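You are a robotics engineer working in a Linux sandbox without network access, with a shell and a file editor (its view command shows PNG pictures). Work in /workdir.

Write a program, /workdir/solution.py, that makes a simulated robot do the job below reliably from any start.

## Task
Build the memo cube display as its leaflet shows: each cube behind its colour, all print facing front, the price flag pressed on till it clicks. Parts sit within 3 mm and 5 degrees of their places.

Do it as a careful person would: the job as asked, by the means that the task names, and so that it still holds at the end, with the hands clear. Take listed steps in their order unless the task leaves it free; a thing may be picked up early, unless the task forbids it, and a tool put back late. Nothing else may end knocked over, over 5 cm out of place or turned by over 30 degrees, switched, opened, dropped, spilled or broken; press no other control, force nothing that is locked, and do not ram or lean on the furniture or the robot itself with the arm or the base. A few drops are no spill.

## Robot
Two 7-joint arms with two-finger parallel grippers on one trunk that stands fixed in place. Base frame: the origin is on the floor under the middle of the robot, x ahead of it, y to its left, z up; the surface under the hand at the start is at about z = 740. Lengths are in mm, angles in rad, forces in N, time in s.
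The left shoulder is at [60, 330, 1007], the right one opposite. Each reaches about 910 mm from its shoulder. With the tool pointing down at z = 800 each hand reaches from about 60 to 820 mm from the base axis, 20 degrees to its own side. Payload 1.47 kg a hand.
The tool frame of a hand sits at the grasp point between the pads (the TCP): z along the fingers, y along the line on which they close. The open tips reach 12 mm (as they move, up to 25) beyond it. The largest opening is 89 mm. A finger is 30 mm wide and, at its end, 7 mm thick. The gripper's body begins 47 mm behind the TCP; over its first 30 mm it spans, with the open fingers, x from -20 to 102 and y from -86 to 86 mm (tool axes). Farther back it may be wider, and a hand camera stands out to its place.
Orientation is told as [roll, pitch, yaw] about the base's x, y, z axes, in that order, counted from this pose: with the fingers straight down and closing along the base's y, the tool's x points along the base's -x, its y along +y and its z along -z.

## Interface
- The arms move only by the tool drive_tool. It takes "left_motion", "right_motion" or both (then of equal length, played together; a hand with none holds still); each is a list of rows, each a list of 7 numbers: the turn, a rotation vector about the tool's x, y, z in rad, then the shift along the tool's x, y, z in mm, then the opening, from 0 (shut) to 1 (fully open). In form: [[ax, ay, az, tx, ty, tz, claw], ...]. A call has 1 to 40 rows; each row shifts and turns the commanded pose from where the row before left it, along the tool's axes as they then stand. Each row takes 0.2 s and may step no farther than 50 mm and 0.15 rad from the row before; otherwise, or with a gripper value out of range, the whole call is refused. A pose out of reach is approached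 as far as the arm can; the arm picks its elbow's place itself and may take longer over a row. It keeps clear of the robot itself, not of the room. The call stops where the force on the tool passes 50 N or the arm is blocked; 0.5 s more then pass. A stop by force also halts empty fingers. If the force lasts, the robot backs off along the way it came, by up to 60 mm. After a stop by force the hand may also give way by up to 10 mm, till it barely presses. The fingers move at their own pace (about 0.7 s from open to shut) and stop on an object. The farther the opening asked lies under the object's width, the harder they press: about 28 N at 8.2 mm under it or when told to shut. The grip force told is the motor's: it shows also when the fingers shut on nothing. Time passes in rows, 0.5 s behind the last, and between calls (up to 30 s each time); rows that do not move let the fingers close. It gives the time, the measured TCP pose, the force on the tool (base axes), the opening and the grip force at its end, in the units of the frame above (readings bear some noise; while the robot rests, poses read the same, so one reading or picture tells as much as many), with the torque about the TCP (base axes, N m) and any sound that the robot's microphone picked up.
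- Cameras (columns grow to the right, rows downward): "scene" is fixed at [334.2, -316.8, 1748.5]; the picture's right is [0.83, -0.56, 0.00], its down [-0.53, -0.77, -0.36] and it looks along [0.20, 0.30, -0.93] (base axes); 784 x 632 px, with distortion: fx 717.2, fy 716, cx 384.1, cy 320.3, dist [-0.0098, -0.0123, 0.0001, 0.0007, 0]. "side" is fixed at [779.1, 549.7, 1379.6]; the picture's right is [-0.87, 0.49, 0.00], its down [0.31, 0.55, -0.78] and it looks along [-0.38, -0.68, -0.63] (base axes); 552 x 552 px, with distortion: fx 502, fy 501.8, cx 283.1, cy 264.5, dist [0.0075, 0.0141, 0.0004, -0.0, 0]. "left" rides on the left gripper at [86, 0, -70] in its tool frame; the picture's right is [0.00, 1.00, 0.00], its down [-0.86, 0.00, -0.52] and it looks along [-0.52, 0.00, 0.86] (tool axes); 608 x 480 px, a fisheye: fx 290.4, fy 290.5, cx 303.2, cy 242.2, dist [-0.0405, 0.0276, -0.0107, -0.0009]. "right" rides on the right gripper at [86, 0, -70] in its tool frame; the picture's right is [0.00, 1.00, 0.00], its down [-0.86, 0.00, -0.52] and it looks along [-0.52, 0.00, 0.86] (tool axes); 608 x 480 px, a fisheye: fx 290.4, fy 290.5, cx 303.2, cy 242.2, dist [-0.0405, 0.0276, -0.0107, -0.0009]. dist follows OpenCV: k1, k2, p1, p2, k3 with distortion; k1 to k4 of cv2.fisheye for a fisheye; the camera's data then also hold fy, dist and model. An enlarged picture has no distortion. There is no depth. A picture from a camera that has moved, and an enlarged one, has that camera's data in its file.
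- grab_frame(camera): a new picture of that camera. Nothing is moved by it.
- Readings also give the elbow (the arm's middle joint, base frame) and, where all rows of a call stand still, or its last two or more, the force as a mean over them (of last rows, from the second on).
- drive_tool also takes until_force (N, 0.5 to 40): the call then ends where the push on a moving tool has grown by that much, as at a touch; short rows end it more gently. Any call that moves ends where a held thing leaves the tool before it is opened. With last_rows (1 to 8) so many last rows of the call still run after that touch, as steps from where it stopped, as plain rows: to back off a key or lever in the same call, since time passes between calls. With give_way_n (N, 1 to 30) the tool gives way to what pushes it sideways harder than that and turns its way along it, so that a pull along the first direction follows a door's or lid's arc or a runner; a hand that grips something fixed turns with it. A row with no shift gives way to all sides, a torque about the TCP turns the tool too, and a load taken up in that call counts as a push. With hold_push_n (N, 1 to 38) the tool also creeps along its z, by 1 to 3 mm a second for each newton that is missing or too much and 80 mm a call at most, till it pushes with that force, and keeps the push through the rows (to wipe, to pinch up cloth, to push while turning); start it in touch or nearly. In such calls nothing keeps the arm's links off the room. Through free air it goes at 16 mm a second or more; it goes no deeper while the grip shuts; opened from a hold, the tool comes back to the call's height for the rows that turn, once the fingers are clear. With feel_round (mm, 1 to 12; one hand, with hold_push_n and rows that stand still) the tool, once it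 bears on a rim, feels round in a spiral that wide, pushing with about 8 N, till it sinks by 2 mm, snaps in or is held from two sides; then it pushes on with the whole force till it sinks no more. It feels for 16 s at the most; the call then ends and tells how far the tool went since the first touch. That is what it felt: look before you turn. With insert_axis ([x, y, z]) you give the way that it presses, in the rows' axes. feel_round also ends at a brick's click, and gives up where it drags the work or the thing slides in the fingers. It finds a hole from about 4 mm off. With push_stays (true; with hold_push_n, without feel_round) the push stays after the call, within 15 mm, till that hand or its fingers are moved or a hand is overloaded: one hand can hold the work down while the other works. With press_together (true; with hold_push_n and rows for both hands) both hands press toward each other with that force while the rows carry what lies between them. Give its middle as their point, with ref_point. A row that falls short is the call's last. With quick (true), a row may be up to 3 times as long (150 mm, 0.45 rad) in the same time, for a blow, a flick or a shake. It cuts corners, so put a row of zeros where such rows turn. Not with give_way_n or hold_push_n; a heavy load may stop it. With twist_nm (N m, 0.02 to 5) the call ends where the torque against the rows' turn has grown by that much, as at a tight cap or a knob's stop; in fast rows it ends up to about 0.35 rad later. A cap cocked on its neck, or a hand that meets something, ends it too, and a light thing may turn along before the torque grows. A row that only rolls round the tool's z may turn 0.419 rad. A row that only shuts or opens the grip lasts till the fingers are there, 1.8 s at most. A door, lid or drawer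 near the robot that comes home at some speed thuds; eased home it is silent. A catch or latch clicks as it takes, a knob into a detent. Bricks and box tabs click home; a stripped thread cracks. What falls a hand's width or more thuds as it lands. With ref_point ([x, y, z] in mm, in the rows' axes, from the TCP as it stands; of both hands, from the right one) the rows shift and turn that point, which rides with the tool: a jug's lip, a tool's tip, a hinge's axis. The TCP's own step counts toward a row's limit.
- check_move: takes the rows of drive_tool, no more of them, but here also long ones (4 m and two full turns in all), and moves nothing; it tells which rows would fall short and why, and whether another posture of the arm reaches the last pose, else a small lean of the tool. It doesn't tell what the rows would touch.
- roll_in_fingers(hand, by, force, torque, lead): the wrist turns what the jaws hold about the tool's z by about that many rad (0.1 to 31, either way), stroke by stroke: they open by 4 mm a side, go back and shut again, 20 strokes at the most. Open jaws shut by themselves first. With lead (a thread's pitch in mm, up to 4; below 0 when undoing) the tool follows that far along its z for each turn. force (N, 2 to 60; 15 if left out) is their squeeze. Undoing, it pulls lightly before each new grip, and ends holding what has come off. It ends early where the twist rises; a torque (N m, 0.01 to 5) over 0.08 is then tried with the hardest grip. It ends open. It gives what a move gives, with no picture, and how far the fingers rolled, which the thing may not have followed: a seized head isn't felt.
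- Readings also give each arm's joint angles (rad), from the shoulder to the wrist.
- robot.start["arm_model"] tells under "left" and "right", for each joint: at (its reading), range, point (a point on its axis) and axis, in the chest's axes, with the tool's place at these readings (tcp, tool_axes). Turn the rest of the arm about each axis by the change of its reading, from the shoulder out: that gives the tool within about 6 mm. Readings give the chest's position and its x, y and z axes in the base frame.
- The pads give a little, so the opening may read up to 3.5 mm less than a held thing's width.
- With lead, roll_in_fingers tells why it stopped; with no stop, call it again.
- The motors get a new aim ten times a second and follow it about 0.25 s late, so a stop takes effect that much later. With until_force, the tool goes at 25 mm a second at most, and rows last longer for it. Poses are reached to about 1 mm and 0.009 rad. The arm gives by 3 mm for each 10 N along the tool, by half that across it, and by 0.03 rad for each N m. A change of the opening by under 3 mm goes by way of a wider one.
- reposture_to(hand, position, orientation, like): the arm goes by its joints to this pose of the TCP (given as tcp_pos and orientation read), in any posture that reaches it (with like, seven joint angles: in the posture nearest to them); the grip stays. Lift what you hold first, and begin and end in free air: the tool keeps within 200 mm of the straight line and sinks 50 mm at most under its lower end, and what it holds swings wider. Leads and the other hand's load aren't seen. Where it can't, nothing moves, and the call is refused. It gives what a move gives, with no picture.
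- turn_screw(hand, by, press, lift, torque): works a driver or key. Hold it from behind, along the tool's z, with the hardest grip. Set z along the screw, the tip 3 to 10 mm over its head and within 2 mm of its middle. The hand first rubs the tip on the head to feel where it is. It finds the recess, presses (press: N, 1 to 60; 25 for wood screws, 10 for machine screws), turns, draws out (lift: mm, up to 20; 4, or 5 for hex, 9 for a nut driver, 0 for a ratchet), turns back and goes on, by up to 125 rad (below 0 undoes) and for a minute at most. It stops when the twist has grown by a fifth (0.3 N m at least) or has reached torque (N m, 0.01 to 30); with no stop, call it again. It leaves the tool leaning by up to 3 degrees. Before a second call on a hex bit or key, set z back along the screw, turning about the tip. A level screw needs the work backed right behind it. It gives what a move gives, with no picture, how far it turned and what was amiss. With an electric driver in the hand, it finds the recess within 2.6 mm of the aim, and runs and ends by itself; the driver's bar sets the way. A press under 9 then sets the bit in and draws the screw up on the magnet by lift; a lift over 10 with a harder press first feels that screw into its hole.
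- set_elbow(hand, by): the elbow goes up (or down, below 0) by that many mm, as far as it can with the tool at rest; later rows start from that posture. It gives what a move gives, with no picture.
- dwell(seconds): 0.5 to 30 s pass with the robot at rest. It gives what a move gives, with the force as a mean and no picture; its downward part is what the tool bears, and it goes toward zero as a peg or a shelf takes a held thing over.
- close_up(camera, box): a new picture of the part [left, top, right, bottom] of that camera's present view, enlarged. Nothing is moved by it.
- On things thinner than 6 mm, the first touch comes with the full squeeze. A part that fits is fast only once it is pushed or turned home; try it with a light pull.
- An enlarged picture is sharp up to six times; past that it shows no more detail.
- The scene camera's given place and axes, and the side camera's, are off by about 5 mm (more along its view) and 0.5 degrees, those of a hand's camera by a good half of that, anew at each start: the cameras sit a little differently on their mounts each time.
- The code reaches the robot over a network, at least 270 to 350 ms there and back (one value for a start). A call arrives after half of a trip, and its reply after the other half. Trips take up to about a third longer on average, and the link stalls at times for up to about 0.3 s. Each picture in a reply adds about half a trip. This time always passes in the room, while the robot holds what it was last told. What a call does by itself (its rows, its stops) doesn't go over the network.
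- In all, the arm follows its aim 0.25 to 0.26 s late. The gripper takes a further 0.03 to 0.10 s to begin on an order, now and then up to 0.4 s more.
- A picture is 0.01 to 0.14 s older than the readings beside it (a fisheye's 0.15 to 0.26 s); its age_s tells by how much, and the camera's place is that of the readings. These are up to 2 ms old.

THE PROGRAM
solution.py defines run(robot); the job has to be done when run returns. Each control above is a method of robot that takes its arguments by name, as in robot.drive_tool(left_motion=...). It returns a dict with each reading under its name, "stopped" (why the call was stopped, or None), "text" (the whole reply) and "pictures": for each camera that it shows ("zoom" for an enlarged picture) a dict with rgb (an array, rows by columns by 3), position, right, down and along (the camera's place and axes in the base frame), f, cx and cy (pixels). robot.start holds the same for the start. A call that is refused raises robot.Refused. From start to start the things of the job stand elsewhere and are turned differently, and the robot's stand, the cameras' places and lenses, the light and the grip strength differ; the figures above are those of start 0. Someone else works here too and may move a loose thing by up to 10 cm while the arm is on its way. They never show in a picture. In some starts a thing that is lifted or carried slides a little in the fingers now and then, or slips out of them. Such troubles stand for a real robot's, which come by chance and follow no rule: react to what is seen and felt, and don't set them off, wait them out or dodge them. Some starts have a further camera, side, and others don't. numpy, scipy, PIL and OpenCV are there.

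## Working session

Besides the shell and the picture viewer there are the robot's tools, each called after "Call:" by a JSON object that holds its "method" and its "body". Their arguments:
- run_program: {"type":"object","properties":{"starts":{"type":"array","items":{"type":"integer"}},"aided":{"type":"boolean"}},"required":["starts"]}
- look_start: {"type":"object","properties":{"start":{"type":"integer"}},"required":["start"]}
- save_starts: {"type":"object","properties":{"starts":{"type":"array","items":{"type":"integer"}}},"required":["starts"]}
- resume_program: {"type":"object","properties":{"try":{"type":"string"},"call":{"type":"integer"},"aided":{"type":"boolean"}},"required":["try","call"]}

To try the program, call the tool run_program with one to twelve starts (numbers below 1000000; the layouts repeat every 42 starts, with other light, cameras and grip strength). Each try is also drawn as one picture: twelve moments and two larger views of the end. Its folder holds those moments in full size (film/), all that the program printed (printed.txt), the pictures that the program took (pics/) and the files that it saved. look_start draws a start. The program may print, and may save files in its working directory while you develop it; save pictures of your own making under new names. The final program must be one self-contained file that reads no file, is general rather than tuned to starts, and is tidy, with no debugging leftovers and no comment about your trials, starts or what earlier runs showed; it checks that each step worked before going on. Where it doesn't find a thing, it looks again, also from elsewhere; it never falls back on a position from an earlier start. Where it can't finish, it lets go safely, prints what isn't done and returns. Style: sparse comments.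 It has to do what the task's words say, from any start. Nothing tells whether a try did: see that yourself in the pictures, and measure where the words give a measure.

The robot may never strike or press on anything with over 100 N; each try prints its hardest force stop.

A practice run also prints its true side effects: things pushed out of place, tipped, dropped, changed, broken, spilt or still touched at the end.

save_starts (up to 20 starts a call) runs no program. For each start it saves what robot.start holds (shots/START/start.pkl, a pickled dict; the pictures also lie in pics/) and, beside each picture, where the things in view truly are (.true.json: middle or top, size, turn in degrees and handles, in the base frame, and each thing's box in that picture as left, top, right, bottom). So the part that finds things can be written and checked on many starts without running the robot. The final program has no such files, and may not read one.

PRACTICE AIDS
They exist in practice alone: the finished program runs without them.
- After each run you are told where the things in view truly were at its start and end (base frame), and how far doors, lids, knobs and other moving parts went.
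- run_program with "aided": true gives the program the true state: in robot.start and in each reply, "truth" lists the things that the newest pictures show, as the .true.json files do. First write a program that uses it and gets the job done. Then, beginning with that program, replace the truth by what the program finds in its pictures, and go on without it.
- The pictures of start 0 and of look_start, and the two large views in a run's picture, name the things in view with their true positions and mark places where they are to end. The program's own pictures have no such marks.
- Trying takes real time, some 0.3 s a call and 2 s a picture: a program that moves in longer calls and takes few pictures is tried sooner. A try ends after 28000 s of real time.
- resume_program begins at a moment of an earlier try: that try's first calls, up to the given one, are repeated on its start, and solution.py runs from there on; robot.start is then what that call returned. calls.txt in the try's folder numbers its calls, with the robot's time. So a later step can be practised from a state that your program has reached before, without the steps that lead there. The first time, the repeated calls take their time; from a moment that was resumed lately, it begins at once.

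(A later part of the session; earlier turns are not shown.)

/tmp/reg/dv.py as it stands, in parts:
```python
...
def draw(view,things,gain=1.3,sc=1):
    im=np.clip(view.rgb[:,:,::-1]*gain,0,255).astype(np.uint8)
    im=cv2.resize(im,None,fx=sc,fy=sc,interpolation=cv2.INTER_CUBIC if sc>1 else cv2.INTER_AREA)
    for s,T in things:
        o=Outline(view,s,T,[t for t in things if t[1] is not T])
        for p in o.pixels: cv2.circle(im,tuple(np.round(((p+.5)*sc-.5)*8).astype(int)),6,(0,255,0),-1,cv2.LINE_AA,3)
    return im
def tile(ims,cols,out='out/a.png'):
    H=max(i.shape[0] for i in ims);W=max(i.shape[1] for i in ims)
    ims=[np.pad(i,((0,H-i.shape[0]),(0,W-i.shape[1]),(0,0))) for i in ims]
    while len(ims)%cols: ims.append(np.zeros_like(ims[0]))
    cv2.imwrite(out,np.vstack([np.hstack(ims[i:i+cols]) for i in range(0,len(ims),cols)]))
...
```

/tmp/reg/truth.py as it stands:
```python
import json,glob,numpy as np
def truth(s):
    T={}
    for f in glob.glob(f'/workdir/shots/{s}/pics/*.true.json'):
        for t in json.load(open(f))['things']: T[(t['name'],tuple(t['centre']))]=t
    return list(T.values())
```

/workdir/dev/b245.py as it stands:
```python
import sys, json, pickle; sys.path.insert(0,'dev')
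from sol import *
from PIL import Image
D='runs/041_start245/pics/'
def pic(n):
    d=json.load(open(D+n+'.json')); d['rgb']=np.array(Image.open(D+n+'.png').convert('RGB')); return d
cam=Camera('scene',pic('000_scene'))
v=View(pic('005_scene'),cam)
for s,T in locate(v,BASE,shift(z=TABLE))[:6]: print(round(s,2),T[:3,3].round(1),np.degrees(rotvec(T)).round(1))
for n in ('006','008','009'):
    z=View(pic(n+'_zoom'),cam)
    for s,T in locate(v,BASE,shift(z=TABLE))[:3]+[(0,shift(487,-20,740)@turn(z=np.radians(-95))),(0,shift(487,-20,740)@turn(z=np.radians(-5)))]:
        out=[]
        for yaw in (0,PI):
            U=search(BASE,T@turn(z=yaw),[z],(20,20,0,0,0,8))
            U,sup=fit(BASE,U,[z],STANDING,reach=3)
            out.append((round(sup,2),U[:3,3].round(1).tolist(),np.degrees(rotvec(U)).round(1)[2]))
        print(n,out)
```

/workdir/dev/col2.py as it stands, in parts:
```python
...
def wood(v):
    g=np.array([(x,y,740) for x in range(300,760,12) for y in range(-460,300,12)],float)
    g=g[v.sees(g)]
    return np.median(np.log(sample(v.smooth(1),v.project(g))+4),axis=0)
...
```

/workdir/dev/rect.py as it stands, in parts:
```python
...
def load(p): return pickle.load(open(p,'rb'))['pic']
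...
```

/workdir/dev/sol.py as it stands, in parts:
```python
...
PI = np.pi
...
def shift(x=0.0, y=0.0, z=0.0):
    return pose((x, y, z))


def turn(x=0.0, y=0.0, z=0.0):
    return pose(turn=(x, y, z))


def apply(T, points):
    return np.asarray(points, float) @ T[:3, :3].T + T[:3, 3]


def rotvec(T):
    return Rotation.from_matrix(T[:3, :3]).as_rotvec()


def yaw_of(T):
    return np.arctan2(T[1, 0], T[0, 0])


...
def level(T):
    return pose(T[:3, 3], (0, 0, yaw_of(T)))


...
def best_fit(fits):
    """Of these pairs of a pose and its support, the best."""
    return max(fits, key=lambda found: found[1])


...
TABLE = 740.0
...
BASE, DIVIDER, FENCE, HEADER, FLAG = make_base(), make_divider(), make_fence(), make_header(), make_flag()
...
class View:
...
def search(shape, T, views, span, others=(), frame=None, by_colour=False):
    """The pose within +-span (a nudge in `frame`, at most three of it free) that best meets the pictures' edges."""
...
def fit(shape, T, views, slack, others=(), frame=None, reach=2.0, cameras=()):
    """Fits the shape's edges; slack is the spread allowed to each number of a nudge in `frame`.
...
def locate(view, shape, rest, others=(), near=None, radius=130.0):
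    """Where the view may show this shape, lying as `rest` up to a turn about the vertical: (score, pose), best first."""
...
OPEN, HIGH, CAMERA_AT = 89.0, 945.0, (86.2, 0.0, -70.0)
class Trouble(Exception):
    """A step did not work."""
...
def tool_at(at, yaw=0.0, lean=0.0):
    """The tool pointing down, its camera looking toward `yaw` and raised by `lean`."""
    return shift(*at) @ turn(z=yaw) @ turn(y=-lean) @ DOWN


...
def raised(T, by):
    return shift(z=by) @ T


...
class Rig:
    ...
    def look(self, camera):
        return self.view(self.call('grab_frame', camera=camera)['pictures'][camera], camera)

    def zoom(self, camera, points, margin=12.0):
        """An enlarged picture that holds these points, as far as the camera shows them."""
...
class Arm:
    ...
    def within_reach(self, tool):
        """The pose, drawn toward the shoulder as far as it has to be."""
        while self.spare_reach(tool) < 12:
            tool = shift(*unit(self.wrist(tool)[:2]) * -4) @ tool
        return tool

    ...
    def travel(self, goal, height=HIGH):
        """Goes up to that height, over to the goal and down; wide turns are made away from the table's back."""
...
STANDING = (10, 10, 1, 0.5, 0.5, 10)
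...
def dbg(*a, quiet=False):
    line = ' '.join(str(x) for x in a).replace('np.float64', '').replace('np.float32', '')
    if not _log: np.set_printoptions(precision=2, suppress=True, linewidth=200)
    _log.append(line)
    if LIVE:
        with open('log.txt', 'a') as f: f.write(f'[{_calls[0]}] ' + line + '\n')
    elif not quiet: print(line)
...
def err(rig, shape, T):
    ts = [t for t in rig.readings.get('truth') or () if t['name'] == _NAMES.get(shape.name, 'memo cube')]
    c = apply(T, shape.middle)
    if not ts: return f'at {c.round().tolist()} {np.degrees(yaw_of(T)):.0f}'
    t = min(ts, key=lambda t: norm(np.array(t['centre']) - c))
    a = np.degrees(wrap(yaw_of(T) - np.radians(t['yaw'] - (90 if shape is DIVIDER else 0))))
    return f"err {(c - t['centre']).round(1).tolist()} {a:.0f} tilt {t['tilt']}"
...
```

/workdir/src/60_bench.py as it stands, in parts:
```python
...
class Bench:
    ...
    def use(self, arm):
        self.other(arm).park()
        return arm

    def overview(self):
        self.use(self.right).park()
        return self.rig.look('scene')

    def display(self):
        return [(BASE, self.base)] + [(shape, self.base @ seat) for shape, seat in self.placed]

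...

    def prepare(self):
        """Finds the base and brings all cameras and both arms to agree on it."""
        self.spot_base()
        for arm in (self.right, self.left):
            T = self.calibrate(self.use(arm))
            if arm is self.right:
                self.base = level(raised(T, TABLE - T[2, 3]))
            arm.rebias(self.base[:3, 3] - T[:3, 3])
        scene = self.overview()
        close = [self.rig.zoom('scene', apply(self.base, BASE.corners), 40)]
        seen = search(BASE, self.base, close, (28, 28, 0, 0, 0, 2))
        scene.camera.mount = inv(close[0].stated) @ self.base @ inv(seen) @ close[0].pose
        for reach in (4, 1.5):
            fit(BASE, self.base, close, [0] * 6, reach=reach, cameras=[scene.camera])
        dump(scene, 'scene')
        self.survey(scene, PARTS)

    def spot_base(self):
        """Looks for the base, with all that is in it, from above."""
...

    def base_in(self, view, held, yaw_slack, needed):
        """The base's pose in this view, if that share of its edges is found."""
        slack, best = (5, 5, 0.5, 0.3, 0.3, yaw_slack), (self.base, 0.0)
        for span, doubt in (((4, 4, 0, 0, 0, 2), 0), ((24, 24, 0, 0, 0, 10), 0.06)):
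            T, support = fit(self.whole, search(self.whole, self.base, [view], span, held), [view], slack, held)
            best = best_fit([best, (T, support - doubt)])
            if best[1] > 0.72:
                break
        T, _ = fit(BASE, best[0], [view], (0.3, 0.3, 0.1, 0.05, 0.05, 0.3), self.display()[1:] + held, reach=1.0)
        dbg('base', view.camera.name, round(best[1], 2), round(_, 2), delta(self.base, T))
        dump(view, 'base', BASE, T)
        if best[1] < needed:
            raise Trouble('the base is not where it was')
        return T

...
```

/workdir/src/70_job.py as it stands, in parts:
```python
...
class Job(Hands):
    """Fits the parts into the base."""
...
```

```bash
cd /workdir && cat dev/dv.py | head -40; grep -n "STANDING" src/*.py | head
cat >> dev/b245.py <<'E'
import dv
z=View(pic('006_zoom'),cam)
U=search(BASE,shift(477,-9,740)@turn(z=np.radians(-5)),[z],(20,20,0,0,0,8))
ims=[]
for slack in (STANDING,(5,5,10,1,1,5),(9,9,25,2,2,5)):
    W,sup=fit(BASE,U,[z],slack,reach=3); print(slack,sup,W[:3,3].round(1),np.degrees(rotvec(W)).round(1))
    ims.append(dv.draw(z,[(BASE,W)],110/np.exp(cam.wood.mean()),1.0))
print(z.rgb.shape)
dv.tile([z.rgb.copy()[...,::-1]]+ims[:1]+ims[2:],3)
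E
python3 dev/b245.py | tail -5
```

```text
import pickle,sys,json,glob,time
from sol import *
from truth import truth
np.set_printoptions(precision=2,suppress=True,linewidth=170)
def cams(s):
    d=pickle.load(open(f'/workdir/shots/{s}/start.pkl','rb'))
    return {k:Camera(k,p) for k,p in d['pictures'].items()}
def tp(s,name):
    return [pose((*t['centre'][:2], t['foot_top_z'][0]), (0, 0, np.radians(t['yaw']))) for t in truth(s) if t['name']==name]
def lv(f,cam): return View(pickle.load(open(f,'rb'))['pic'],cam)
def draw(view,things,gain=1.3,sc=1):
    im=np.clip(view.rgb[:,:,::-1]*gain,0,255).astype(np.uint8)
    im=cv2.resize(im,None,fx=sc,fy=sc,interpolation=cv2.INTER_CUBIC if sc>1 else cv2.INTER_AREA)
    for s,T in things:
        o=Outline(view,s,T,[t for t in things if t[1] is not T])
        for p in o.pixels: cv2.circle(im,tuple(np.round(((p+.5)*sc-.5)*8).astype(int)),6,(0,255,0),-1,cv2.LINE_AA,3)
    return im
def tile(ims,cols,out='out/a.png'):
    H=max(i.shape[0] for i in ims);W=max(i.shape[1] for i in ims)
    ims=[np.pad(i,((0,H-i.shape[0]),(0,W-i.shape[1]),(0,0))) for i in ims]
    while len(ims)%cols: ims.append(np.zeros_like(ims[0]))
    cv2.imwrite(out,np.vstack([np.hstack(ims[i:i+cols]) for i in range(0,len(ims),cols)]))
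def ld(f,C=None):
    d=pickle.load(open(f,'rb')); v=View.__new__(View)
    v.__dict__.update({k:d[k] for k in('rgb','stated','focal','centre','model','dist')})
    if C is None:
        v.camera=Camera.__new__(Camera); v.camera.__dict__.update(name=d['camera'],mount=d['mount'],wood=d['wood'])
    else: v.camera=C[d['camera']]
    v.height,v.width=v.rgb.shape[:2]; v._smooth={}
    v.blockers=[((fingers_shape if n=='fingers' else hand_shape)(w),T,g) for n,w,T,g in d['blockers']]
    return v
src/50_ways.py:9:STANDING = (10, 10, 1, 0.5, 0.5, 10)
src/50_ways.py:125:        fits.append(fit(shape, T, views, LEANING if shape in HOLDERS else STANDING, others + holder(shape, T)))
src/60_bench.py:111:            T, support = best_fit(fit(self.whole, U, view, STANDING, reach=3) for U in tries)
009 [(np.float64(0.56), [472.2, -11.0, 739.5], np.float64(-5.7)), (np.float64(0.21), [471.2, -18.6, 739.8], np.float64(173.6))]
(10, 10, 1, 0.5, 0.5, 10) 0.42083333333333334 [473.  -11.1 739.6] [ 0.   0.1 -5.7]
(5, 5, 10, 1, 1, 5) 0.9069444444444444 [475.3 -10.4 731. ] [ 0.1  0.6 -5.6]
(9, 9, 25, 2, 2, 5) 0.9046961325966851 [475.1 -10.3 731.6] [ 0.3  0.8 -5.6]
(636, 784, 3)
```

```bash
cd /workdir && grep -n "spot_base" src/*.py; sed -n 141,290p src/60_bench.py; grep -n "def watching" -A14 src/40_rig.py; grep -n "def within_reach" -A16 src/40_rig.py; grep -n "def best_fit" -A4 src/*.py; grep -n "def level" -A5 src/*.py
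```

```text
src/60_bench.py:90:        self.spot_base()
src/60_bench.py:105:    def spot_base(self):
src/70_job.py:388:                    self.spot_base()
    def survey(self, view, shapes, near=None, radius=140.0):
        """Notes the parts that this view shows and that a closer picture bears out."""
        for shape in filter(self.missing, shapes):
            if shape is DIVIDER and any(map(self.missing, BOARDS)):
                continue
            found = locate(view, shape, rest_of(shape), self.known(), near, radius)
            if near is None:
                wrong = [spot for other, spot in self.mistaken if other is shape]
                found = [(score, T) for score, T in found if all(norm(T[:2, 3] - spot) > 40 for spot in wrong)]
            for score, T in found[:self.missing(shape) + 3]:
                if score > 0.35 and self.missing(shape) and not self.taken(shape, T):
                    close = self.rig.zoom(view.camera.name, apply(T, shape.corners), 20)
                    T, support = measure(shape, T, [close], self.known(), 10.0)
                    dbg('survey', view.camera.name, shape.name, round(score, 2), round(support, 2), err(self.rig, shape, T), quiet=True)
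                    dump(close, 'survey', shape, T)
                    if support > 0.45 and score + support > (1.13 if shape in BOARDS else 1.2) and not self.taken(shape, T):
                        self.note(shape, T)

    def sightings(self, shape, drops_first):
        """Looks ever more widely for a part; yields its pose, or None, after each close look."""
        def noted():
            while guesses := [T for other, T in self.loose if other is shape]:
                yield self.inspect(shape, guesses[0])

        fallen = (self.hunt(shape, spot) for spot in self.drops[shape][:-4:-1])
        yield from itertools.chain(fallen if drops_first else (), noted(), fallen)
        self.survey(self.overview(), PARTS)
        yield from noted()
        hints = self.last_seen[shape][:-3:-1]
        if shape in BOARDS:
            hints += self.last_seen[FENCE if shape is HEADER else HEADER][-1:]
        spots = hints + sorted(SWEEP, key=lambda spot: norm(spot - np.mean(hints or SWEEP, axis=0)))
        for spot in spots:
            arm = self.use(self.nearest(spot))
            arm.opening = 0.0
            with contextlib.suppress(Trouble):
                arm.travel(arm.within_reach(tool_at((spot[0] - 70, spot[1] + 90 * (shape is FENCE), HIGH + 40))))
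            view = self.rig.look(arm.side)
            dump(view, 'sweep')
            self.survey(view, [shape], spot, 200.0)
            yield from noted()
        for spot in spots:
            yield self.hunt(shape, spot)

    def find(self, shape, drops_first=False):
        # The boards have to be known first: they stand in the hand's way, and a stretch of one looks like a divider.
        if shape is DIVIDER:
            for board in filter(self.missing, BOARDS):
                self.find(board)
        T = next((T for T in self.sightings(shape, drops_first) if T is not None), None)
        if T is None:
            raise Hopeless(f'the {shape.name} was not found')
        return T

    def inspect(self, shape, guess):
        """Looks from two sides at a part that should stand there; gives its pose, facing the right way."""
        # The hand leans far out at the fence's end, into room that the arm will hide from the scene camera.
        before = [self.overview()] if shape is FENCE else []
        arm = self.use(self.nearest(guess[:3, 3]))
        self.forget(guess)
        height = HIGH + 60 * (shape is HEADER)
        tools = [at_least(level(guess) @ grip.hold, height) for grip in top_grips(shape) if not grip.cost]
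        tool = min(tools, key=arm.strain)
        views, wides, arm.opening = [], [], 0.0
        for side in (-1, 1):
            eye = apply(tool @ shift(y=150 * side), arm.camera[:3, 3])
            hidden = [other.hides(apply(inv(U) @ guess, shape.skin), apply(inv(U), eye)) for other, U in self.known()]
            arm.travel(arm.within_reach(tool @ shift(y=side * (150 if np.any(hidden, 0).mean() < 0.4 else 20))))
            wides.append(self.rig.look(arm.side))
            views.append(self.rig.zoom(arm.side, apply(guess, shape.corners)))
        T, _ = measure(shape, guess, views, self.known())
        others = self.known() + holder(shape, T)
        T, support = fit(shape, facing(shape, T, views, others), views, LEANING, others)
        dbg('inspect', shape.name, round(support, 2), err(self.rig, shape, T))
        for view in views: dump(view, 'inspect', shape, T)
        if support < (0.62 if shape is DIVIDER else 0.45):
            self.mistaken.append((shape, guess[:2, 3]))
            return None
        if is_cube(shape) and label_ink(views, shape, T, others).max() < INK:
            return self.hunt(shape, T[:3, 3])
        if shape is FENCE:
            self.order = patch_colours(T, views, others) or self.order
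        self.review(T[:3, 3], wides, [(shape, T)])
        self.note(shape, T)
        self.survey(wides[-1], [shape], T[:3, 3], 100.0)
        self.map_space(wides + before)
        return T

    def review(self, spot, views, others=()):
        """Measures the known parts near the spot afresh, and forgets those that have gone."""
        for shape, T in list(self.loose):
            if norm(T[:2, 3] - spot[:2]) < 130:
                self.forget(T)
                T, support = measure(shape, T, views, [*self.known(), *others])
                dbg('  neighbour', shape.name, round(support, 2), err(self.rig, shape, T))
                if support > 0.4:
                    self.loose.append((shape, T))

    def map_space(self, views):
        self.space = FreeSpace([*views, self.rig.look('scene')], self.known() + self.holders())

    def circle(self, spot, distance, yaws):
        """Takes a hand's camera round the spot, aimed over it to see past the fingers; yields its name at each stop."""
        arm = self.use(self.nearest(spot))
        arm.opening, bearing = 0.0, np.arctan2(*(spot - arm.shoulder)[1::-1])
        for yaw in yaws:
            tool = arm.watching(spot + 80 * UP, bearing + arm.sign * yaw, 0.95, distance)
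            beyond = apply(tool, [(0, 0, 0), CAMERA_AT])[:, 0].max() - 740
            with contextlib.suppress(Trouble):
                arm.travel(arm.within_reach(at_least(shift(x=-max(beyond, 0)) @ tool, HIGH)))
            yield arm.side

    def hunt(self, shape, spot):
        """Looks round a spot for a part that may lie any way; gives its pose."""
        spot, yaws = np.array([*spot[:2], TABLE + 15]), next(self.rounds)
        wides = [self.rig.look(camera) for camera in self.circle(spot, 290, yaws)]
        self.review(spot, wides)
        known, found, best = self.known(), None, 0.5
        guesses = [guess for score, guess in tumbled(wides, shape, spot, known)[:3] if score > 0.35]
        for view in wides: dump(view, 'hunt', shape, (guesses + [self.base])[0], known=known, spot=spot)
        if self.perched is not None:
            guesses, self.perched = [self.perched, *guesses], None
        for guess in guesses:
            dbg('hunt', shape.name, err(self.rig, shape, guess), np.degrees(np.arccos(guess[2, 2])).round())
            views = [self.rig.zoom(camera, apply(guess, shape.corners), 15)
                     for camera in self.circle(apply(guess, shape.middle), 175 + shape.radius / 2, yaws)]
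            T, support = measure_fallen(shape, guess, views, known)
            dbg('hunted', round(support, 2), err(self.rig, shape, T), np.degrees(np.arccos(T[2, 2])).round())
            for view in views: dump(view, 'hunted', shape, T, known=known, guess=guess)
            if support > best:
                found, best = T, support
            if best > 0.65:
                break
        if found is not None:
            self.note(shape, found)
            self.map_space(wides)
        return found

    def check(self, arm, shape, T, others):
        """Sees that the part, unless it is hidden, is still at T; gives its pose afresh."""
        view, others = [self.rig.zoom(arm.side, apply(T, shape.corners))], others + holder(shape, T)
        if Outline(view[0], shape, T, others).count < 20:
            return T
        frame = shift(*apply(T, shape.middle))
        U = search(shape, T, view, (3, 3, 0, 0, 0, 2), others, frame)
        U, support = fit(shape, U, view, (2, 2, 0.3, 0.4, 0.4, 2), others, frame)
        dbg('check', round(support, 2), delta(T, U))
        dump(view[0], 'check', shape, U)
        if support < 0.45:
            raise Trouble(f'the {shape.name} has moved')
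289:    def watching(self, point, yaw, slope, distance):
290-        """The tool pose whose camera looks at the point, toward `yaw` and down by `slope`."""
291-        tool = tool_at((0, 0, 0), yaw, np.arctan2(self.camera[2, 2], -self.camera[0, 2]) - slope)
292-        tool[:3, 3] = point - apply(tool @ self.camera, (0, 0, distance))
293-        return tool
137:    def within_reach(self, tool):
138-        """The pose, drawn toward the shoulder as far as it has to be."""
139-        while self.spare_reach(tool) < 12:
140-            tool = shift(*unit(self.wrist(tool)[:2]) * -4) @ tool
141-        return tool
142-
143-    def last_joint(self, tool):
144-        """Where the last joint would stand with the tool there, and the tool's turn on the way."""
145-        now = self.reading('joint angles')[6]
146-        forearm = self.wrist(self.aim) + self.shoulder - self.reading('elbow')
147-        bearings = [np.arctan2(v[1], v[0]) for v in (forearm, self.wrist(tool))]
148-        swing = wrap(bearings[1] - bearings[0])
149-        joint = wrap(now + self.sign * (heading(tool) - heading(self.aim) - swing) + 0.1) - 0.1
150-        return joint, self.sign * (joint - now) + swing
151-
152-    def strain(self, tool):
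153-        return 12 * max(0, abs(self.last_joint(tool)[0]) - 2.75) + max(0, 25 - self.spare_reach(tool)) / 5
src/10_geom.py:76:def best_fit(fits):
src/10_geom.py-77-    """Of these pairs of a pose and its support, the best."""
src/10_geom.py-78-    return max(fits, key=lambda found: found[1])
src/10_geom.py-79-
src/10_geom.py-80-
src/10_geom.py:59:def level(T):
src/10_geom.py-60-    return pose(T[:3, 3], (0, 0, yaw_of(T)))
src/10_geom.py-61-
src/10_geom.py-62-
src/10_geom.py-63-def about(point, motion):
src/10_geom.py-64-    return shift(*point) @ motion @ shift(*-np.asarray(point))
```

```bash
cd /workdir && sed -n 365,400p src/70_job.py; grep -n "SWEEP" src/*.py | head -3; grep -n "def recover" -A28 src/70_job.py; grep -n "def park" -A14 src/40_rig.py; python3 - <<'E'
import json,glob
xs=[]
for f in sorted(glob.glob('shots/*/pics/000_scene.true.json')):
    for t in json.load(open(f))['things']:
        if t['name']=='display base': xs.append((*t['centre'][:2],t['yaw']))
import numpy as np
xs=np.array(xs); print(len(xs),xs.min(0),xs.max(0))
E
```

```text
        for force in (30, 40):
            self.click(arm, goal, force)
            if self.rig.snaps > self.snaps:
                return
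        if (inv(goal) @ arm.carried)[2, 3] > 2:
            raise Trouble('the price flag did not click')
        print('the price flag is down on its tab, but no click was heard')

    def carry_in(self, arm, seat):
        """Brings the held part over its seat, measures both and fits it in; gives the hand that watched."""
        shape, watcher, needed = arm.load, None, 0.6
        above = seat @ shift(z=GATES[shape][0].before[0] + (40 if shape is FENCE else 24))
        for _ in range(4):
            try:
                if watcher and apart(arm.carried, self.base @ above)[1] > 1:
                    watcher.park()
                    watcher = None
                self.carry(arm, self.base @ above)
                watcher = watcher or (None if is_cube(shape) else self.post(arm))
                try:
                    views = self.sight(arm, watcher, needed)
                except Trouble:
                    watcher = None
                    self.spot_base()
                    needed = 0.4
                    raise
                if shape is not FLAG:
                    self.audit(views, [(shape, arm.carried)])
                if shape in (DIVIDER, FENCE) and views[1:]:
                    self.confirm_facing(arm, views[1:])
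                if shape is FENCE:
                    self.fit_fence(arm, watcher, views)
                elif shape is FLAG:
                    self.fit_flag(arm, views)
                else:
                    self.insert(arm, self.base @ seat)
src/50_ways.py:11:SWEEP = list(grid((420, 660), (-400, -170, 60, 290), [TABLE]).reshape(-1, 3))
src/60_bench.py:172:        spots = hints + sorted(SWEEP, key=lambda spot: norm(spot - np.mean(hints or SWEEP, axis=0)))
497:    def recover(self):
498-        """Frees and parks both hands."""
499-        self.loose = [thing for thing in self.loose if stands(*thing)]
500-        for arm in (self.left, self.right):
501-            with contextlib.suppress(Trouble):
502-                arm.line(at_least(arm.aim, HIGH - 40), 20.0)
503-        for back, arm in itertools.product((True, False), (self.left, self.right)):
504-            with contextlib.suppress(Trouble):
505-                if arm.load:
506-                    self.put_away(arm, back)
507-        for arm in (self.left, self.right, self.left):
508-            with contextlib.suppress(Trouble):
509-                arm.park()
510-
511-    def step(self, shape, seat, use):
512-        """Fetches a part and has it used, starting over where that goes wrong."""
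513-        for attempt in range(10):
514-            try:
515-                dbg('====', shape.name, round(self.rig.readings['time_s']))
516-                if arm := self.fetch(shape, seat, drops_first=attempt > 0):
517-                    use(arm, seat)
518-                return
519-            except Trouble as trouble:
520-                print(trouble)
521-                dbg('TROUBLE', trouble)
522-                if isinstance(trouble, Astray):
523-                    self.drops[shape].append(trouble.spot)
524-                self.recover()
525-                if isinstance(trouble, Hopeless):
241:    def park(self):
242-        if apart(self.pose, self.home)[0] > 20:
243-            self.travel(self.home, HIGH + 40)
244-            self.unwind()
245-
246-    def unwind(self):
247-        """Changes to another posture where the elbow has snapped through or the shoulder nears its limits."""
248-        joints = self.reading('joint angles')
249-        if joints[3] < 0.33:
250-            joints[3] = 1.0
251-            self.reposture(joints)
252-        if np.abs(self.reading('joint angles')[[0, 2]]).sum() > PI + 0.5:
253-            self.line(self.within_reach(at_least(self.aim, HIGH + 120)))
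254-            joints = self.reading('joint angles')
255-            joints[:3] = wrap(joints[0] + PI), -joints[1], wrap(joints[2] + PI)
47 [ 369. -174. -169.] [608.  46. 176.]
```

```bash
cd /workdir && cp -r src src_old13 && python3 - <<'E'
import re
p='src/60_bench.py'; s=open(p).read()
old=s[s.index('    def spot_base(self):'):s.index('    def base_in(self')]
new='''    def spot_base(self, wide, slack):
        """Looks in this view for the base, with all that is in it."""
        near, best = self.base[:3, 3] if self.placed else None, (None, 0.45)
        for _, T in locate(wide, self.whole, shift(z=TABLE), near=near, radius=150.0)[:3]:
            view = [self.rig.zoom(wide.camera.name, apply(T, BASE.corners), 30)]
            tries = [search(self.whole, T @ turn(z=yaw), view, (20, 20, 0, 0, 0, 8)) for yaw in (0, PI)]
            best = best_fit([best, *(fit(self.whole, U, view, slack, reach=3) for U in tries)])
            dbg('spot base', wide.camera.name, round(best[1], 2), best[0] is not None and err(self.rig, BASE, best[0]))
            if best[1] > 0.65:
                break
        if best[0] is None:
            raise Trouble('the base was not found')
        self.base = level(raised(best[0], TABLE - best[0][2, 3]))

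'''
s=s.replace(old,new)
s=s.replace('''    def prepare(self):
        """Finds the base and brings all cameras and both arms to agree on it."""
        self.spot_base()
''','''    def prepare(self, camera):
        """Finds the base with this camera and brings all cameras and both arms to agree on it."""
        self.spot_base(self.overview() if camera == 'scene' else self.hover(self.rig.arms[camera]), UNGAUGED)
''')
s=s.replace('''    def display(self):
''','''    def hover(self, arm):
        """The table's middle as a hand's camera shows it from above."""
        self.use(arm).opening = 0.0
        arm.travel(arm.within_reach(tool_at((340, arm.sign * 110 - 60, HIGH + 100))))
        return self.rig.look(arm.side)

    def display(self):
''',1)
open(p,'w').write(s)
p='src/70_job.py'; s=open(p).read()
s=s.replace('''        for _ in range(4):
            try:
                return self.prepare()
''','''        for camera in ('scene', 'right', 'left', 'scene'):
            try:
                return self.prepare(camera)
''')
s=s.replace("self.spot_base()","self.spot_base(self.overview(), STANDING)")
open(p,'w').write(s)
p='src/50_ways.py'; s=open(p).read()
s=s.replace("STANDING = (10, 10, 1, 0.5, 0.5, 10)\n","STANDING = (10, 10, 1, 0.5, 0.5, 10)\nUNGAUGED = (10, 10, 10, 1, 1, 10)\n")
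open(p,'w').write(s)
E
sed -n 5,13p src/50_ways.py; cat dev/build.sh
cat > dev/b2.py <<'E'
def _build(self):
    for camera in ('right', 'left', 'scene'):
        try:
            self.spot_base(self.overview() if camera == 'scene' else self.hover(self.rig.arms[camera]), UNGAUGED)
            print(camera, self.base[:3, 3].round(1), np.degrees(yaw_of(self.base)).round(1))
        except Trouble as t:
            print(camera, t)
    self.prepare('right')
    print('final', self.base[:3, 3].round(1), np.degrees(yaw_of(self.base)).round(1), [(s.name) for s, T in self.loose])
Job.build = _build
E
dev/build.sh dev/b2.py
```

```text
PARTS = (*CUBES.values(), HEADER, FLAG, FENCE, DIVIDER)
BOARDS = (HEADER, FENCE)
SEATS = {FENCE: shift(0, FENCE_Y, FLOOR), HEADER: shift(0, HEADER_Y, FLOOR),
         FLAG: shift(TAB_X, HEADER_Y, FLOOR + HEADER_TOP)}
STANDING = (10, 10, 1, 0.5, 0.5, 10)
UNGAUGED = (10, 10, 10, 1, 1, 10)
LEANING = (10, 10, 1, 4, 0.5, 10)
SWEEP = list(grid((420, 660), (-400, -170, 60, 290), [TABLE]).reshape(-1, 3))
# Where the watching hand's camera may stand: the slope of its sight, its distance and the tool's lean.
#!/bin/bash
# build.sh [extra]: joins the parts for practice; build.sh final: without the practice lines
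cd /workdir; cat src/[0-9]*.py dev/dbg.py > dev/sol.py
if [ "$1" == final ]; then cat src/[0-9]*.py | grep -vE '^\s*(for view in (views|wides): )?(dbg|dump)\(' > solution.py; else cat dev/sol.py $@ > solution.py; fi
python3 -m py_compile solution.py; rm -rf __pycache__
```

Call:
{"method": "run_program", "body": {"starts": [245,193,208,198], "aided": true}}

```text
start 245: the program ran to its end; ended at 111 s after 54 calls; force stops 0; side effects: none; picture: runs/043_start245/film.png
truly, at the start (base frame, mm): display base middle [487.0, -20.0, 757.0], turned -5.0 degrees; divider middle [637.0, -124.0, 762.0], turned -94.0 degrees; divider middle [635.0, -164.0, 762.0], turned -94.0 degrees; divider middle [632.0, -204.0, 762.0], turned -94.0 degrees; front fence middle [558.0, -312.0, 758.0], turned 159.0 degrees; header board middle [542.0, -354.0, 808.0], turned 159.0 degrees; memo cube middle [644.0, 234.0, 765.0], turned -71.0 degrees; memo cube middle [667.0, 128.0, 765.0], turned -37.0 degrees; memo cube middle [425.0, 130.0, 765.0], turned -75.0 degrees; memo cube middle [529.0, 121.0, 765.0], turned -59.0 degrees; price flag middle [418.0, -169.0, 772.0], turned -95.0 degrees; divider holder middle [634.0, -164.0, 748.0], turned -94.0 degrees; board holder middle [549.0, -334.0, 749.0], turned 159.0 degrees; display leaflet middle [852.0, -104.0, 873.0], turned -92.0 degrees; marker cap middle [505.0, 320.0, 756.0], turned -90.0 degrees; nib holder middle [575.0, 320.0, 766.0], turned -90.0 degrees
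truly, at the end (base frame, mm): display base middle [487.0, -20.0, 757.0], turned -5.0 degrees; divider middle [637.0, -124.0, 762.0], turned -94.0 degrees; divider middle [635.0, -164.0, 762.0], turned -94.0 degrees; divider middle [632.0, -204.0, 762.0], turned -94.0 degrees; front fence middle [558.0, -312.0, 758.0], turned 159.0 degrees; header board middle [542.0, -354.0, 808.0], turned 159.0 degrees; memo cube middle [644.0, 234.0, 765.0], turned -71.0 degrees; memo cube middle [667.0, 128.0, 765.0], turned -37.0 degrees; memo cube middle [425.0, 130.0, 765.0], turned -75.0 degrees; memo cube middle [529.0, 121.0, 765.0], turned -59.0 degrees; price flag middle [418.0, -169.0, 772.0], turned -95.0 degrees; marker cap middle [505.0, 440.0, 756.0], turned -90.0 degrees; marker cap middle [505.0, 380.0, 756.0], turned -90.0 degrees; marker block middle [540.0, 600.0, 757.0], turned -90.0 degrees; nib holder middle [575.0, 440.0, 766.0], turned -90.0 degrees; marker cap middle [505.0, 320.0, 756.0], turned -90.0 degrees
right [484.8 -18.6 740. ] -5.2
left [482.2 -20.7 740. ] -5.4
scene [475.4 -10.4 740. ] -5.6
final [487.  -20.3 740. ] -5.4 ['yellow cube', 'blue cube', 'green cube', 'pink cube', 'header', 'flag', 'fence', 'divider', 'divider', 'divider']
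calls 54 cpu 32 {'drive_tool': (20, 43), 'set_elbow': (4, 4), 'grab_frame': (5, 9), 'close_up': (25, 51)}

start 193: the program ran to its end; ended at 114 s after 54 calls; force stops 0; side effects: none; picture: runs/043_start193/film.png
truly, at the start (base frame, mm): display base middle [456.0, 1.0, 757.0], turned 132.0 degrees; divider middle [710.0, 38.0, 762.0], turned -119.0 degrees; divider middle [691.0, 3.0, 762.0], turned -119.0 degrees; divider middle [672.0, -32.0, 762.0], turned -119.0 degrees; front fence middle [729.0, -263.0, 758.0], turned -164.0 degrees; header board middle [742.0, -307.0, 808.0], turned -164.0 degrees; memo cube middle [743.0, 303.0, 765.0], turned -124.0 degrees; memo cube middle [710.0, 142.0, 765.0], turned -71.0 degrees; memo cube middle [657.0, 301.0, 765.0], turned -108.0 degrees; memo cube middle [526.0, 178.0, 765.0], turned 56.0 degrees; price flag middle [709.0, -148.0, 772.0], turned -92.0 degrees; marker cap middle [555.0, 490.0, 756.0], turned -90.0 degrees; marker block middle [590.0, 650.0, 757.0], turned -90.0 degrees; marker cap middle [555.0, 430.0, 756.0], turned -90.0 degrees; divider holder middle [690.0, 3.0, 748.0], turned -119.0 degrees; nib holder middle [625.0, 490.0, 766.0], turned -90.0 degrees
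truly, at the end (base frame, mm): display base middle [456.0, 1.0, 757.0], turned 132.0 degrees; divider middle [710.0, 38.0, 762.0], turned -119.0 degrees; divider middle [691.0, 3.0, 762.0], turned -119.0 degrees; divider middle [672.0, -32.0, 762.0], turned -119.0 degrees; front fence middle [729.0, -263.0, 758.0], turned -164.0 degrees; header board middle [742.0, -307.0, 808.0], turned -164.0 degrees; memo cube middle [743.0, 303.0, 765.0], turned -124.0 degrees; memo cube middle [710.0, 142.0, 765.0], turned -71.0 degrees; memo cube middle [657.0, 301.0, 765.0], turned -108.0 degrees; memo cube middle [526.0, 178.0, 765.0], turned 56.0 degrees; price flag middle [709.0, -148.0, 772.0], turned -92.0 degrees; marker cap middle [555.0, 490.0, 756.0], turned -90.0 degrees; marker cap middle [555.0, 430.0, 756.0], turned -90.0 degrees; marker cap middle [555.0, 370.0, 756.0], turned -90.0 degrees
right [453.7  -0.2 740. ] 131.8
left [454.6  -2.  740. ] 131.6
scene [458.3  -5.  740. ] 132.1
final [455.6   1.2 740. ] 131.7 ['yellow cube', 'blue cube', 'green cube', 'pink cube', 'header', 'flag', 'fence', 'divider', 'divider', 'divider']
calls 54 cpu 30 {'drive_tool': (20, 45), 'grab_frame': (5, 8), 'close_up': (25, 52), 'set_elbow': (4, 5)}

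start 208: the program ran to its end; ended at 124 s after 58 calls; force stops 0; side effects: none; picture: runs/043_start208/film.png
truly, at the start (base frame, mm): display base middle [526.0, -13.0, 757.0], turned -6.0 degrees; divider middle [730.0, -15.0, 762.0], turned -98.0 degrees; divider middle [725.0, -54.0, 762.0], turned -98.0 degrees; divider middle [719.0, -94.0, 762.0], turned -98.0 degrees; front fence middle [774.0, -285.0, 758.0], turned 148.0 degrees; header board middle [750.0, -324.0, 808.0], turned 148.0 degrees; memo cube middle [661.0, 221.0, 765.0], turned -111.0 degrees; memo cube middle [728.0, 68.0, 765.0], turned -93.0 degrees; memo cube middle [519.0, 210.0, 765.0], turned 88.0 degrees; memo cube middle [456.0, 110.0, 765.0], turned -61.0 degrees; price flag middle [628.0, -148.0, 772.0], turned -83.0 degrees; marker cap middle [555.0, 320.0, 756.0], turned -90.0 degrees; marker cap middle [555.0, 380.0, 756.0], turned -90.0 degrees; nib holder middle [625.0, 320.0, 766.0], turned -90.0 degrees; nib holder middle [625.0, 380.0, 766.0], turned -90.0 degrees; marker cap middle [555.0, 440.0, 756.0], turned -90.0 degrees
truly, at the end (base frame, mm): display base middle [526.0, -13.0, 757.0], turned -6.0 degrees; divider middle [730.0, -15.0, 762.0], turned -98.0 degrees; divider middle [725.0, -54.0, 762.0], turned -98.0 degrees; divider middle [719.0, -94.0, 762.0], turned -98.0 degrees; front fence middle [774.0, -285.0, 758.0], turned 148.0 degrees; header board middle [750.0, -324.0, 808.0], turned 148.0 degrees; memo cube middle [661.0, 221.0, 765.0], turned -111.0 degrees; memo cube middle [728.0, 68.0, 765.0], turned -93.0 degrees; memo cube middle [519.0, 210.0, 765.0], turned 88.0 degrees; memo cube middle [456.0, 110.0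, 765.0], turned -61.0 degrees; price flag middle [628.0, -148.0, 772.0], turned -83.0 degrees; marker cap middle [555.0, 440.0, 756.0], turned -90.0 degrees; marker cap middle [555.0, 380.0, 756.0], turned -90.0 degrees; marker block middle [590.0, 600.0, 757.0], turned -90.0 degrees
right [531.4 -15.2 740. ] -5.8
left [522.9 -14.5 740. ] -5.7
scene [522.6  -9.5 740. ] -6.1
final [526.4 -13.3 740. ] -5.5 ['yellow cube', 'blue cube', 'green cube', 'pink cube', 'header', 'flag', 'fence', 'divider', 'divider', 'divider']
calls 58 cpu 30 {'drive_tool': (21, 49), 'grab_frame': (5, 9), 'close_up': (27, 54), 'set_elbow': (5, 6)}

start 198: the program ran to its end; ended at 115 s after 60 calls; force stops 0; side effects: none; picture: runs/043_start198/film.png
truly, at the start (base frame, mm): display base middle [528.0, -72.0, 757.0], turned -168.0 degrees; divider middle [711.0, -36.0, 762.0], turned -82.0 degrees; divider middle [716.0, -76.0, 762.0], turned -82.0 degrees; divider middle [722.0, -116.0, 762.0], turned -82.0 degrees; front fence middle [564.0, -301.0, 758.0], turned 158.0 degrees; header board middle [547.0, -343.0, 808.0], turned 158.0 degrees; memo cube middle [726.0, 215.0, 765.0], turned 72.0 degrees; memo cube middle [675.0, 58.0, 765.0], turned -95.0 degrees; memo cube middle [448.0, 152.0, 765.0], turned -54.0 degrees; memo cube middle [608.0, 139.0, 765.0], turned -91.0 degrees; price flag middle [641.0, -226.0, 772.0], turned -2.0 degrees; marker cap middle [555.0, 320.0, 756.0], turned -90.0 degrees; board holder middle [555.0, -323.0, 749.0], turned 158.0 degrees; nib holder middle [625.0, 320.0, 766.0], turned -90.0 degrees; marker cap middle [555.0, 380.0, 756.0], turned -90.0 degrees; nib holder middle [625.0, 380.0, 766.0], turned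 -90.0 degrees
truly, at the end (base frame, mm): display base middle [528.0, -72.0, 757.0], turned -168.0 degrees; divider middle [711.0, -36.0, 762.0], turned -82.0 degrees; divider middle [716.0, -76.0, 762.0], turned -82.0 degrees; divider middle [722.0, -116.0, 762.0], turned -82.0 degrees; front fence middle [564.0, -301.0, 758.0], turned 158.0 degrees; header board middle [547.0, -343.0, 808.0], turned 158.0 degrees; memo cube middle [726.0, 215.0, 765.0], turned 72.0 degrees; memo cube middle [675.0, 58.0, 765.0], turned -95.0 degrees; memo cube middle [448.0, 152.0, 765.0], turned -54.0 degrees; memo cube middle [608.0, 139.0, 765.0], turned -91.0 degrees; price flag middle [641.0, -226.0, 772.0], turned -2.0 degrees; marker cap middle [555.0, 440.0, 756.0], turned -90.0 degrees; marker cap middle [555.0, 380.0, 756.0], turned -90.0 degrees; marker block middle [590.0, 600.0, 757.0], turned -90.0 degrees
right [522.2 -69.3 740. ] -167.7
left [524.3 -76.9 740. ] -167.9
scene [532.3 -71.  740. ] -168.3
final [527.8 -71.5 740. ] -167.6 ['yellow cube', 'blue cube', 'green cube', 'pink cube', 'header', 'flag', 'fence', 'divider', 'divider', 'divider']
calls 60 cpu 30 {'drive_tool': (20, 42), 'set_elbow': (4, 5), 'grab_frame': (5, 10), 'close_up': (31, 60)}
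```

```bash
cd /workdir && dev/build.sh final && cp solution.py out/final_044.py && diff out/final_041.py solution.py; grep -nE "dbg|dump|truth|open\(|pickle" solution.py
```

```text
1042a1043
> UNGAUGED = (10, 10, 10, 1, 1, 10)
1235a1237,1242
>     def hover(self, arm):
>         """The table's middle as a hand's camera shows it from above."""
>         self.use(arm).opening = 0.0
>         arm.travel(arm.within_reach(tool_at((340, arm.sign * 110 - 60, HIGH + 100))))
>         return self.rig.look(arm.side)
> 
1291,1293c1298,1300
<     def prepare(self):
<         """Finds the base and brings all cameras and both arms to agree on it."""
<         self.spot_base()
---
>     def prepare(self, camera):
>         """Finds the base with this camera and brings all cameras and both arms to agree on it."""
>         self.spot_base(self.overview() if camera == 'scene' else self.hover(self.rig.arms[camera]), UNGAUGED)
1307,1311c1314,1318
<     def spot_base(self):
<         """Looks for the base, with all that is in it, from above."""
<         near = self.base[:3, 3] if self.placed else None
<         for _, T in locate(self.overview(), self.whole, shift(z=TABLE), near=near, radius=150.0)[:3]:
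<             view = [self.rig.zoom('scene', apply(T, BASE.corners), 30)]
---
>     def spot_base(self, wide, slack):
>         """Looks in this view for the base, with all that is in it."""
>         near, best = self.base[:3, 3] if self.placed else None, (None, 0.45)
>         for _, T in locate(wide, self.whole, shift(z=TABLE), near=near, radius=150.0)[:3]:
>             view = [self.rig.zoom(wide.camera.name, apply(T, BASE.corners), 30)]
1313,1317c1320,1325
<             T, support = best_fit(fit(self.whole, U, view, STANDING, reach=3) for U in tries)
<             if support > 0.45:
<                 self.base = T
<                 return
<         raise Trouble('the base was not found')
---
>             best = best_fit([best, *(fit(self.whole, U, view, slack, reach=3) for U in tries)])
>             if best[1] > 0.65:
>                 break
>         if best[0] is None:
>             raise Trouble('the base was not found')
>         self.base = level(raised(best[0], TABLE - best[0][2, 3]))
1883c1891
<                     self.spot_base()
---
>                     self.spot_base(self.overview(), STANDING)
2020c2028
<         for _ in range(4):
---
>         for camera in ('scene', 'right', 'left', 'scene'):
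2022c2030
<                 return self.prepare()
---
>                 return self.prepare(camera)
```

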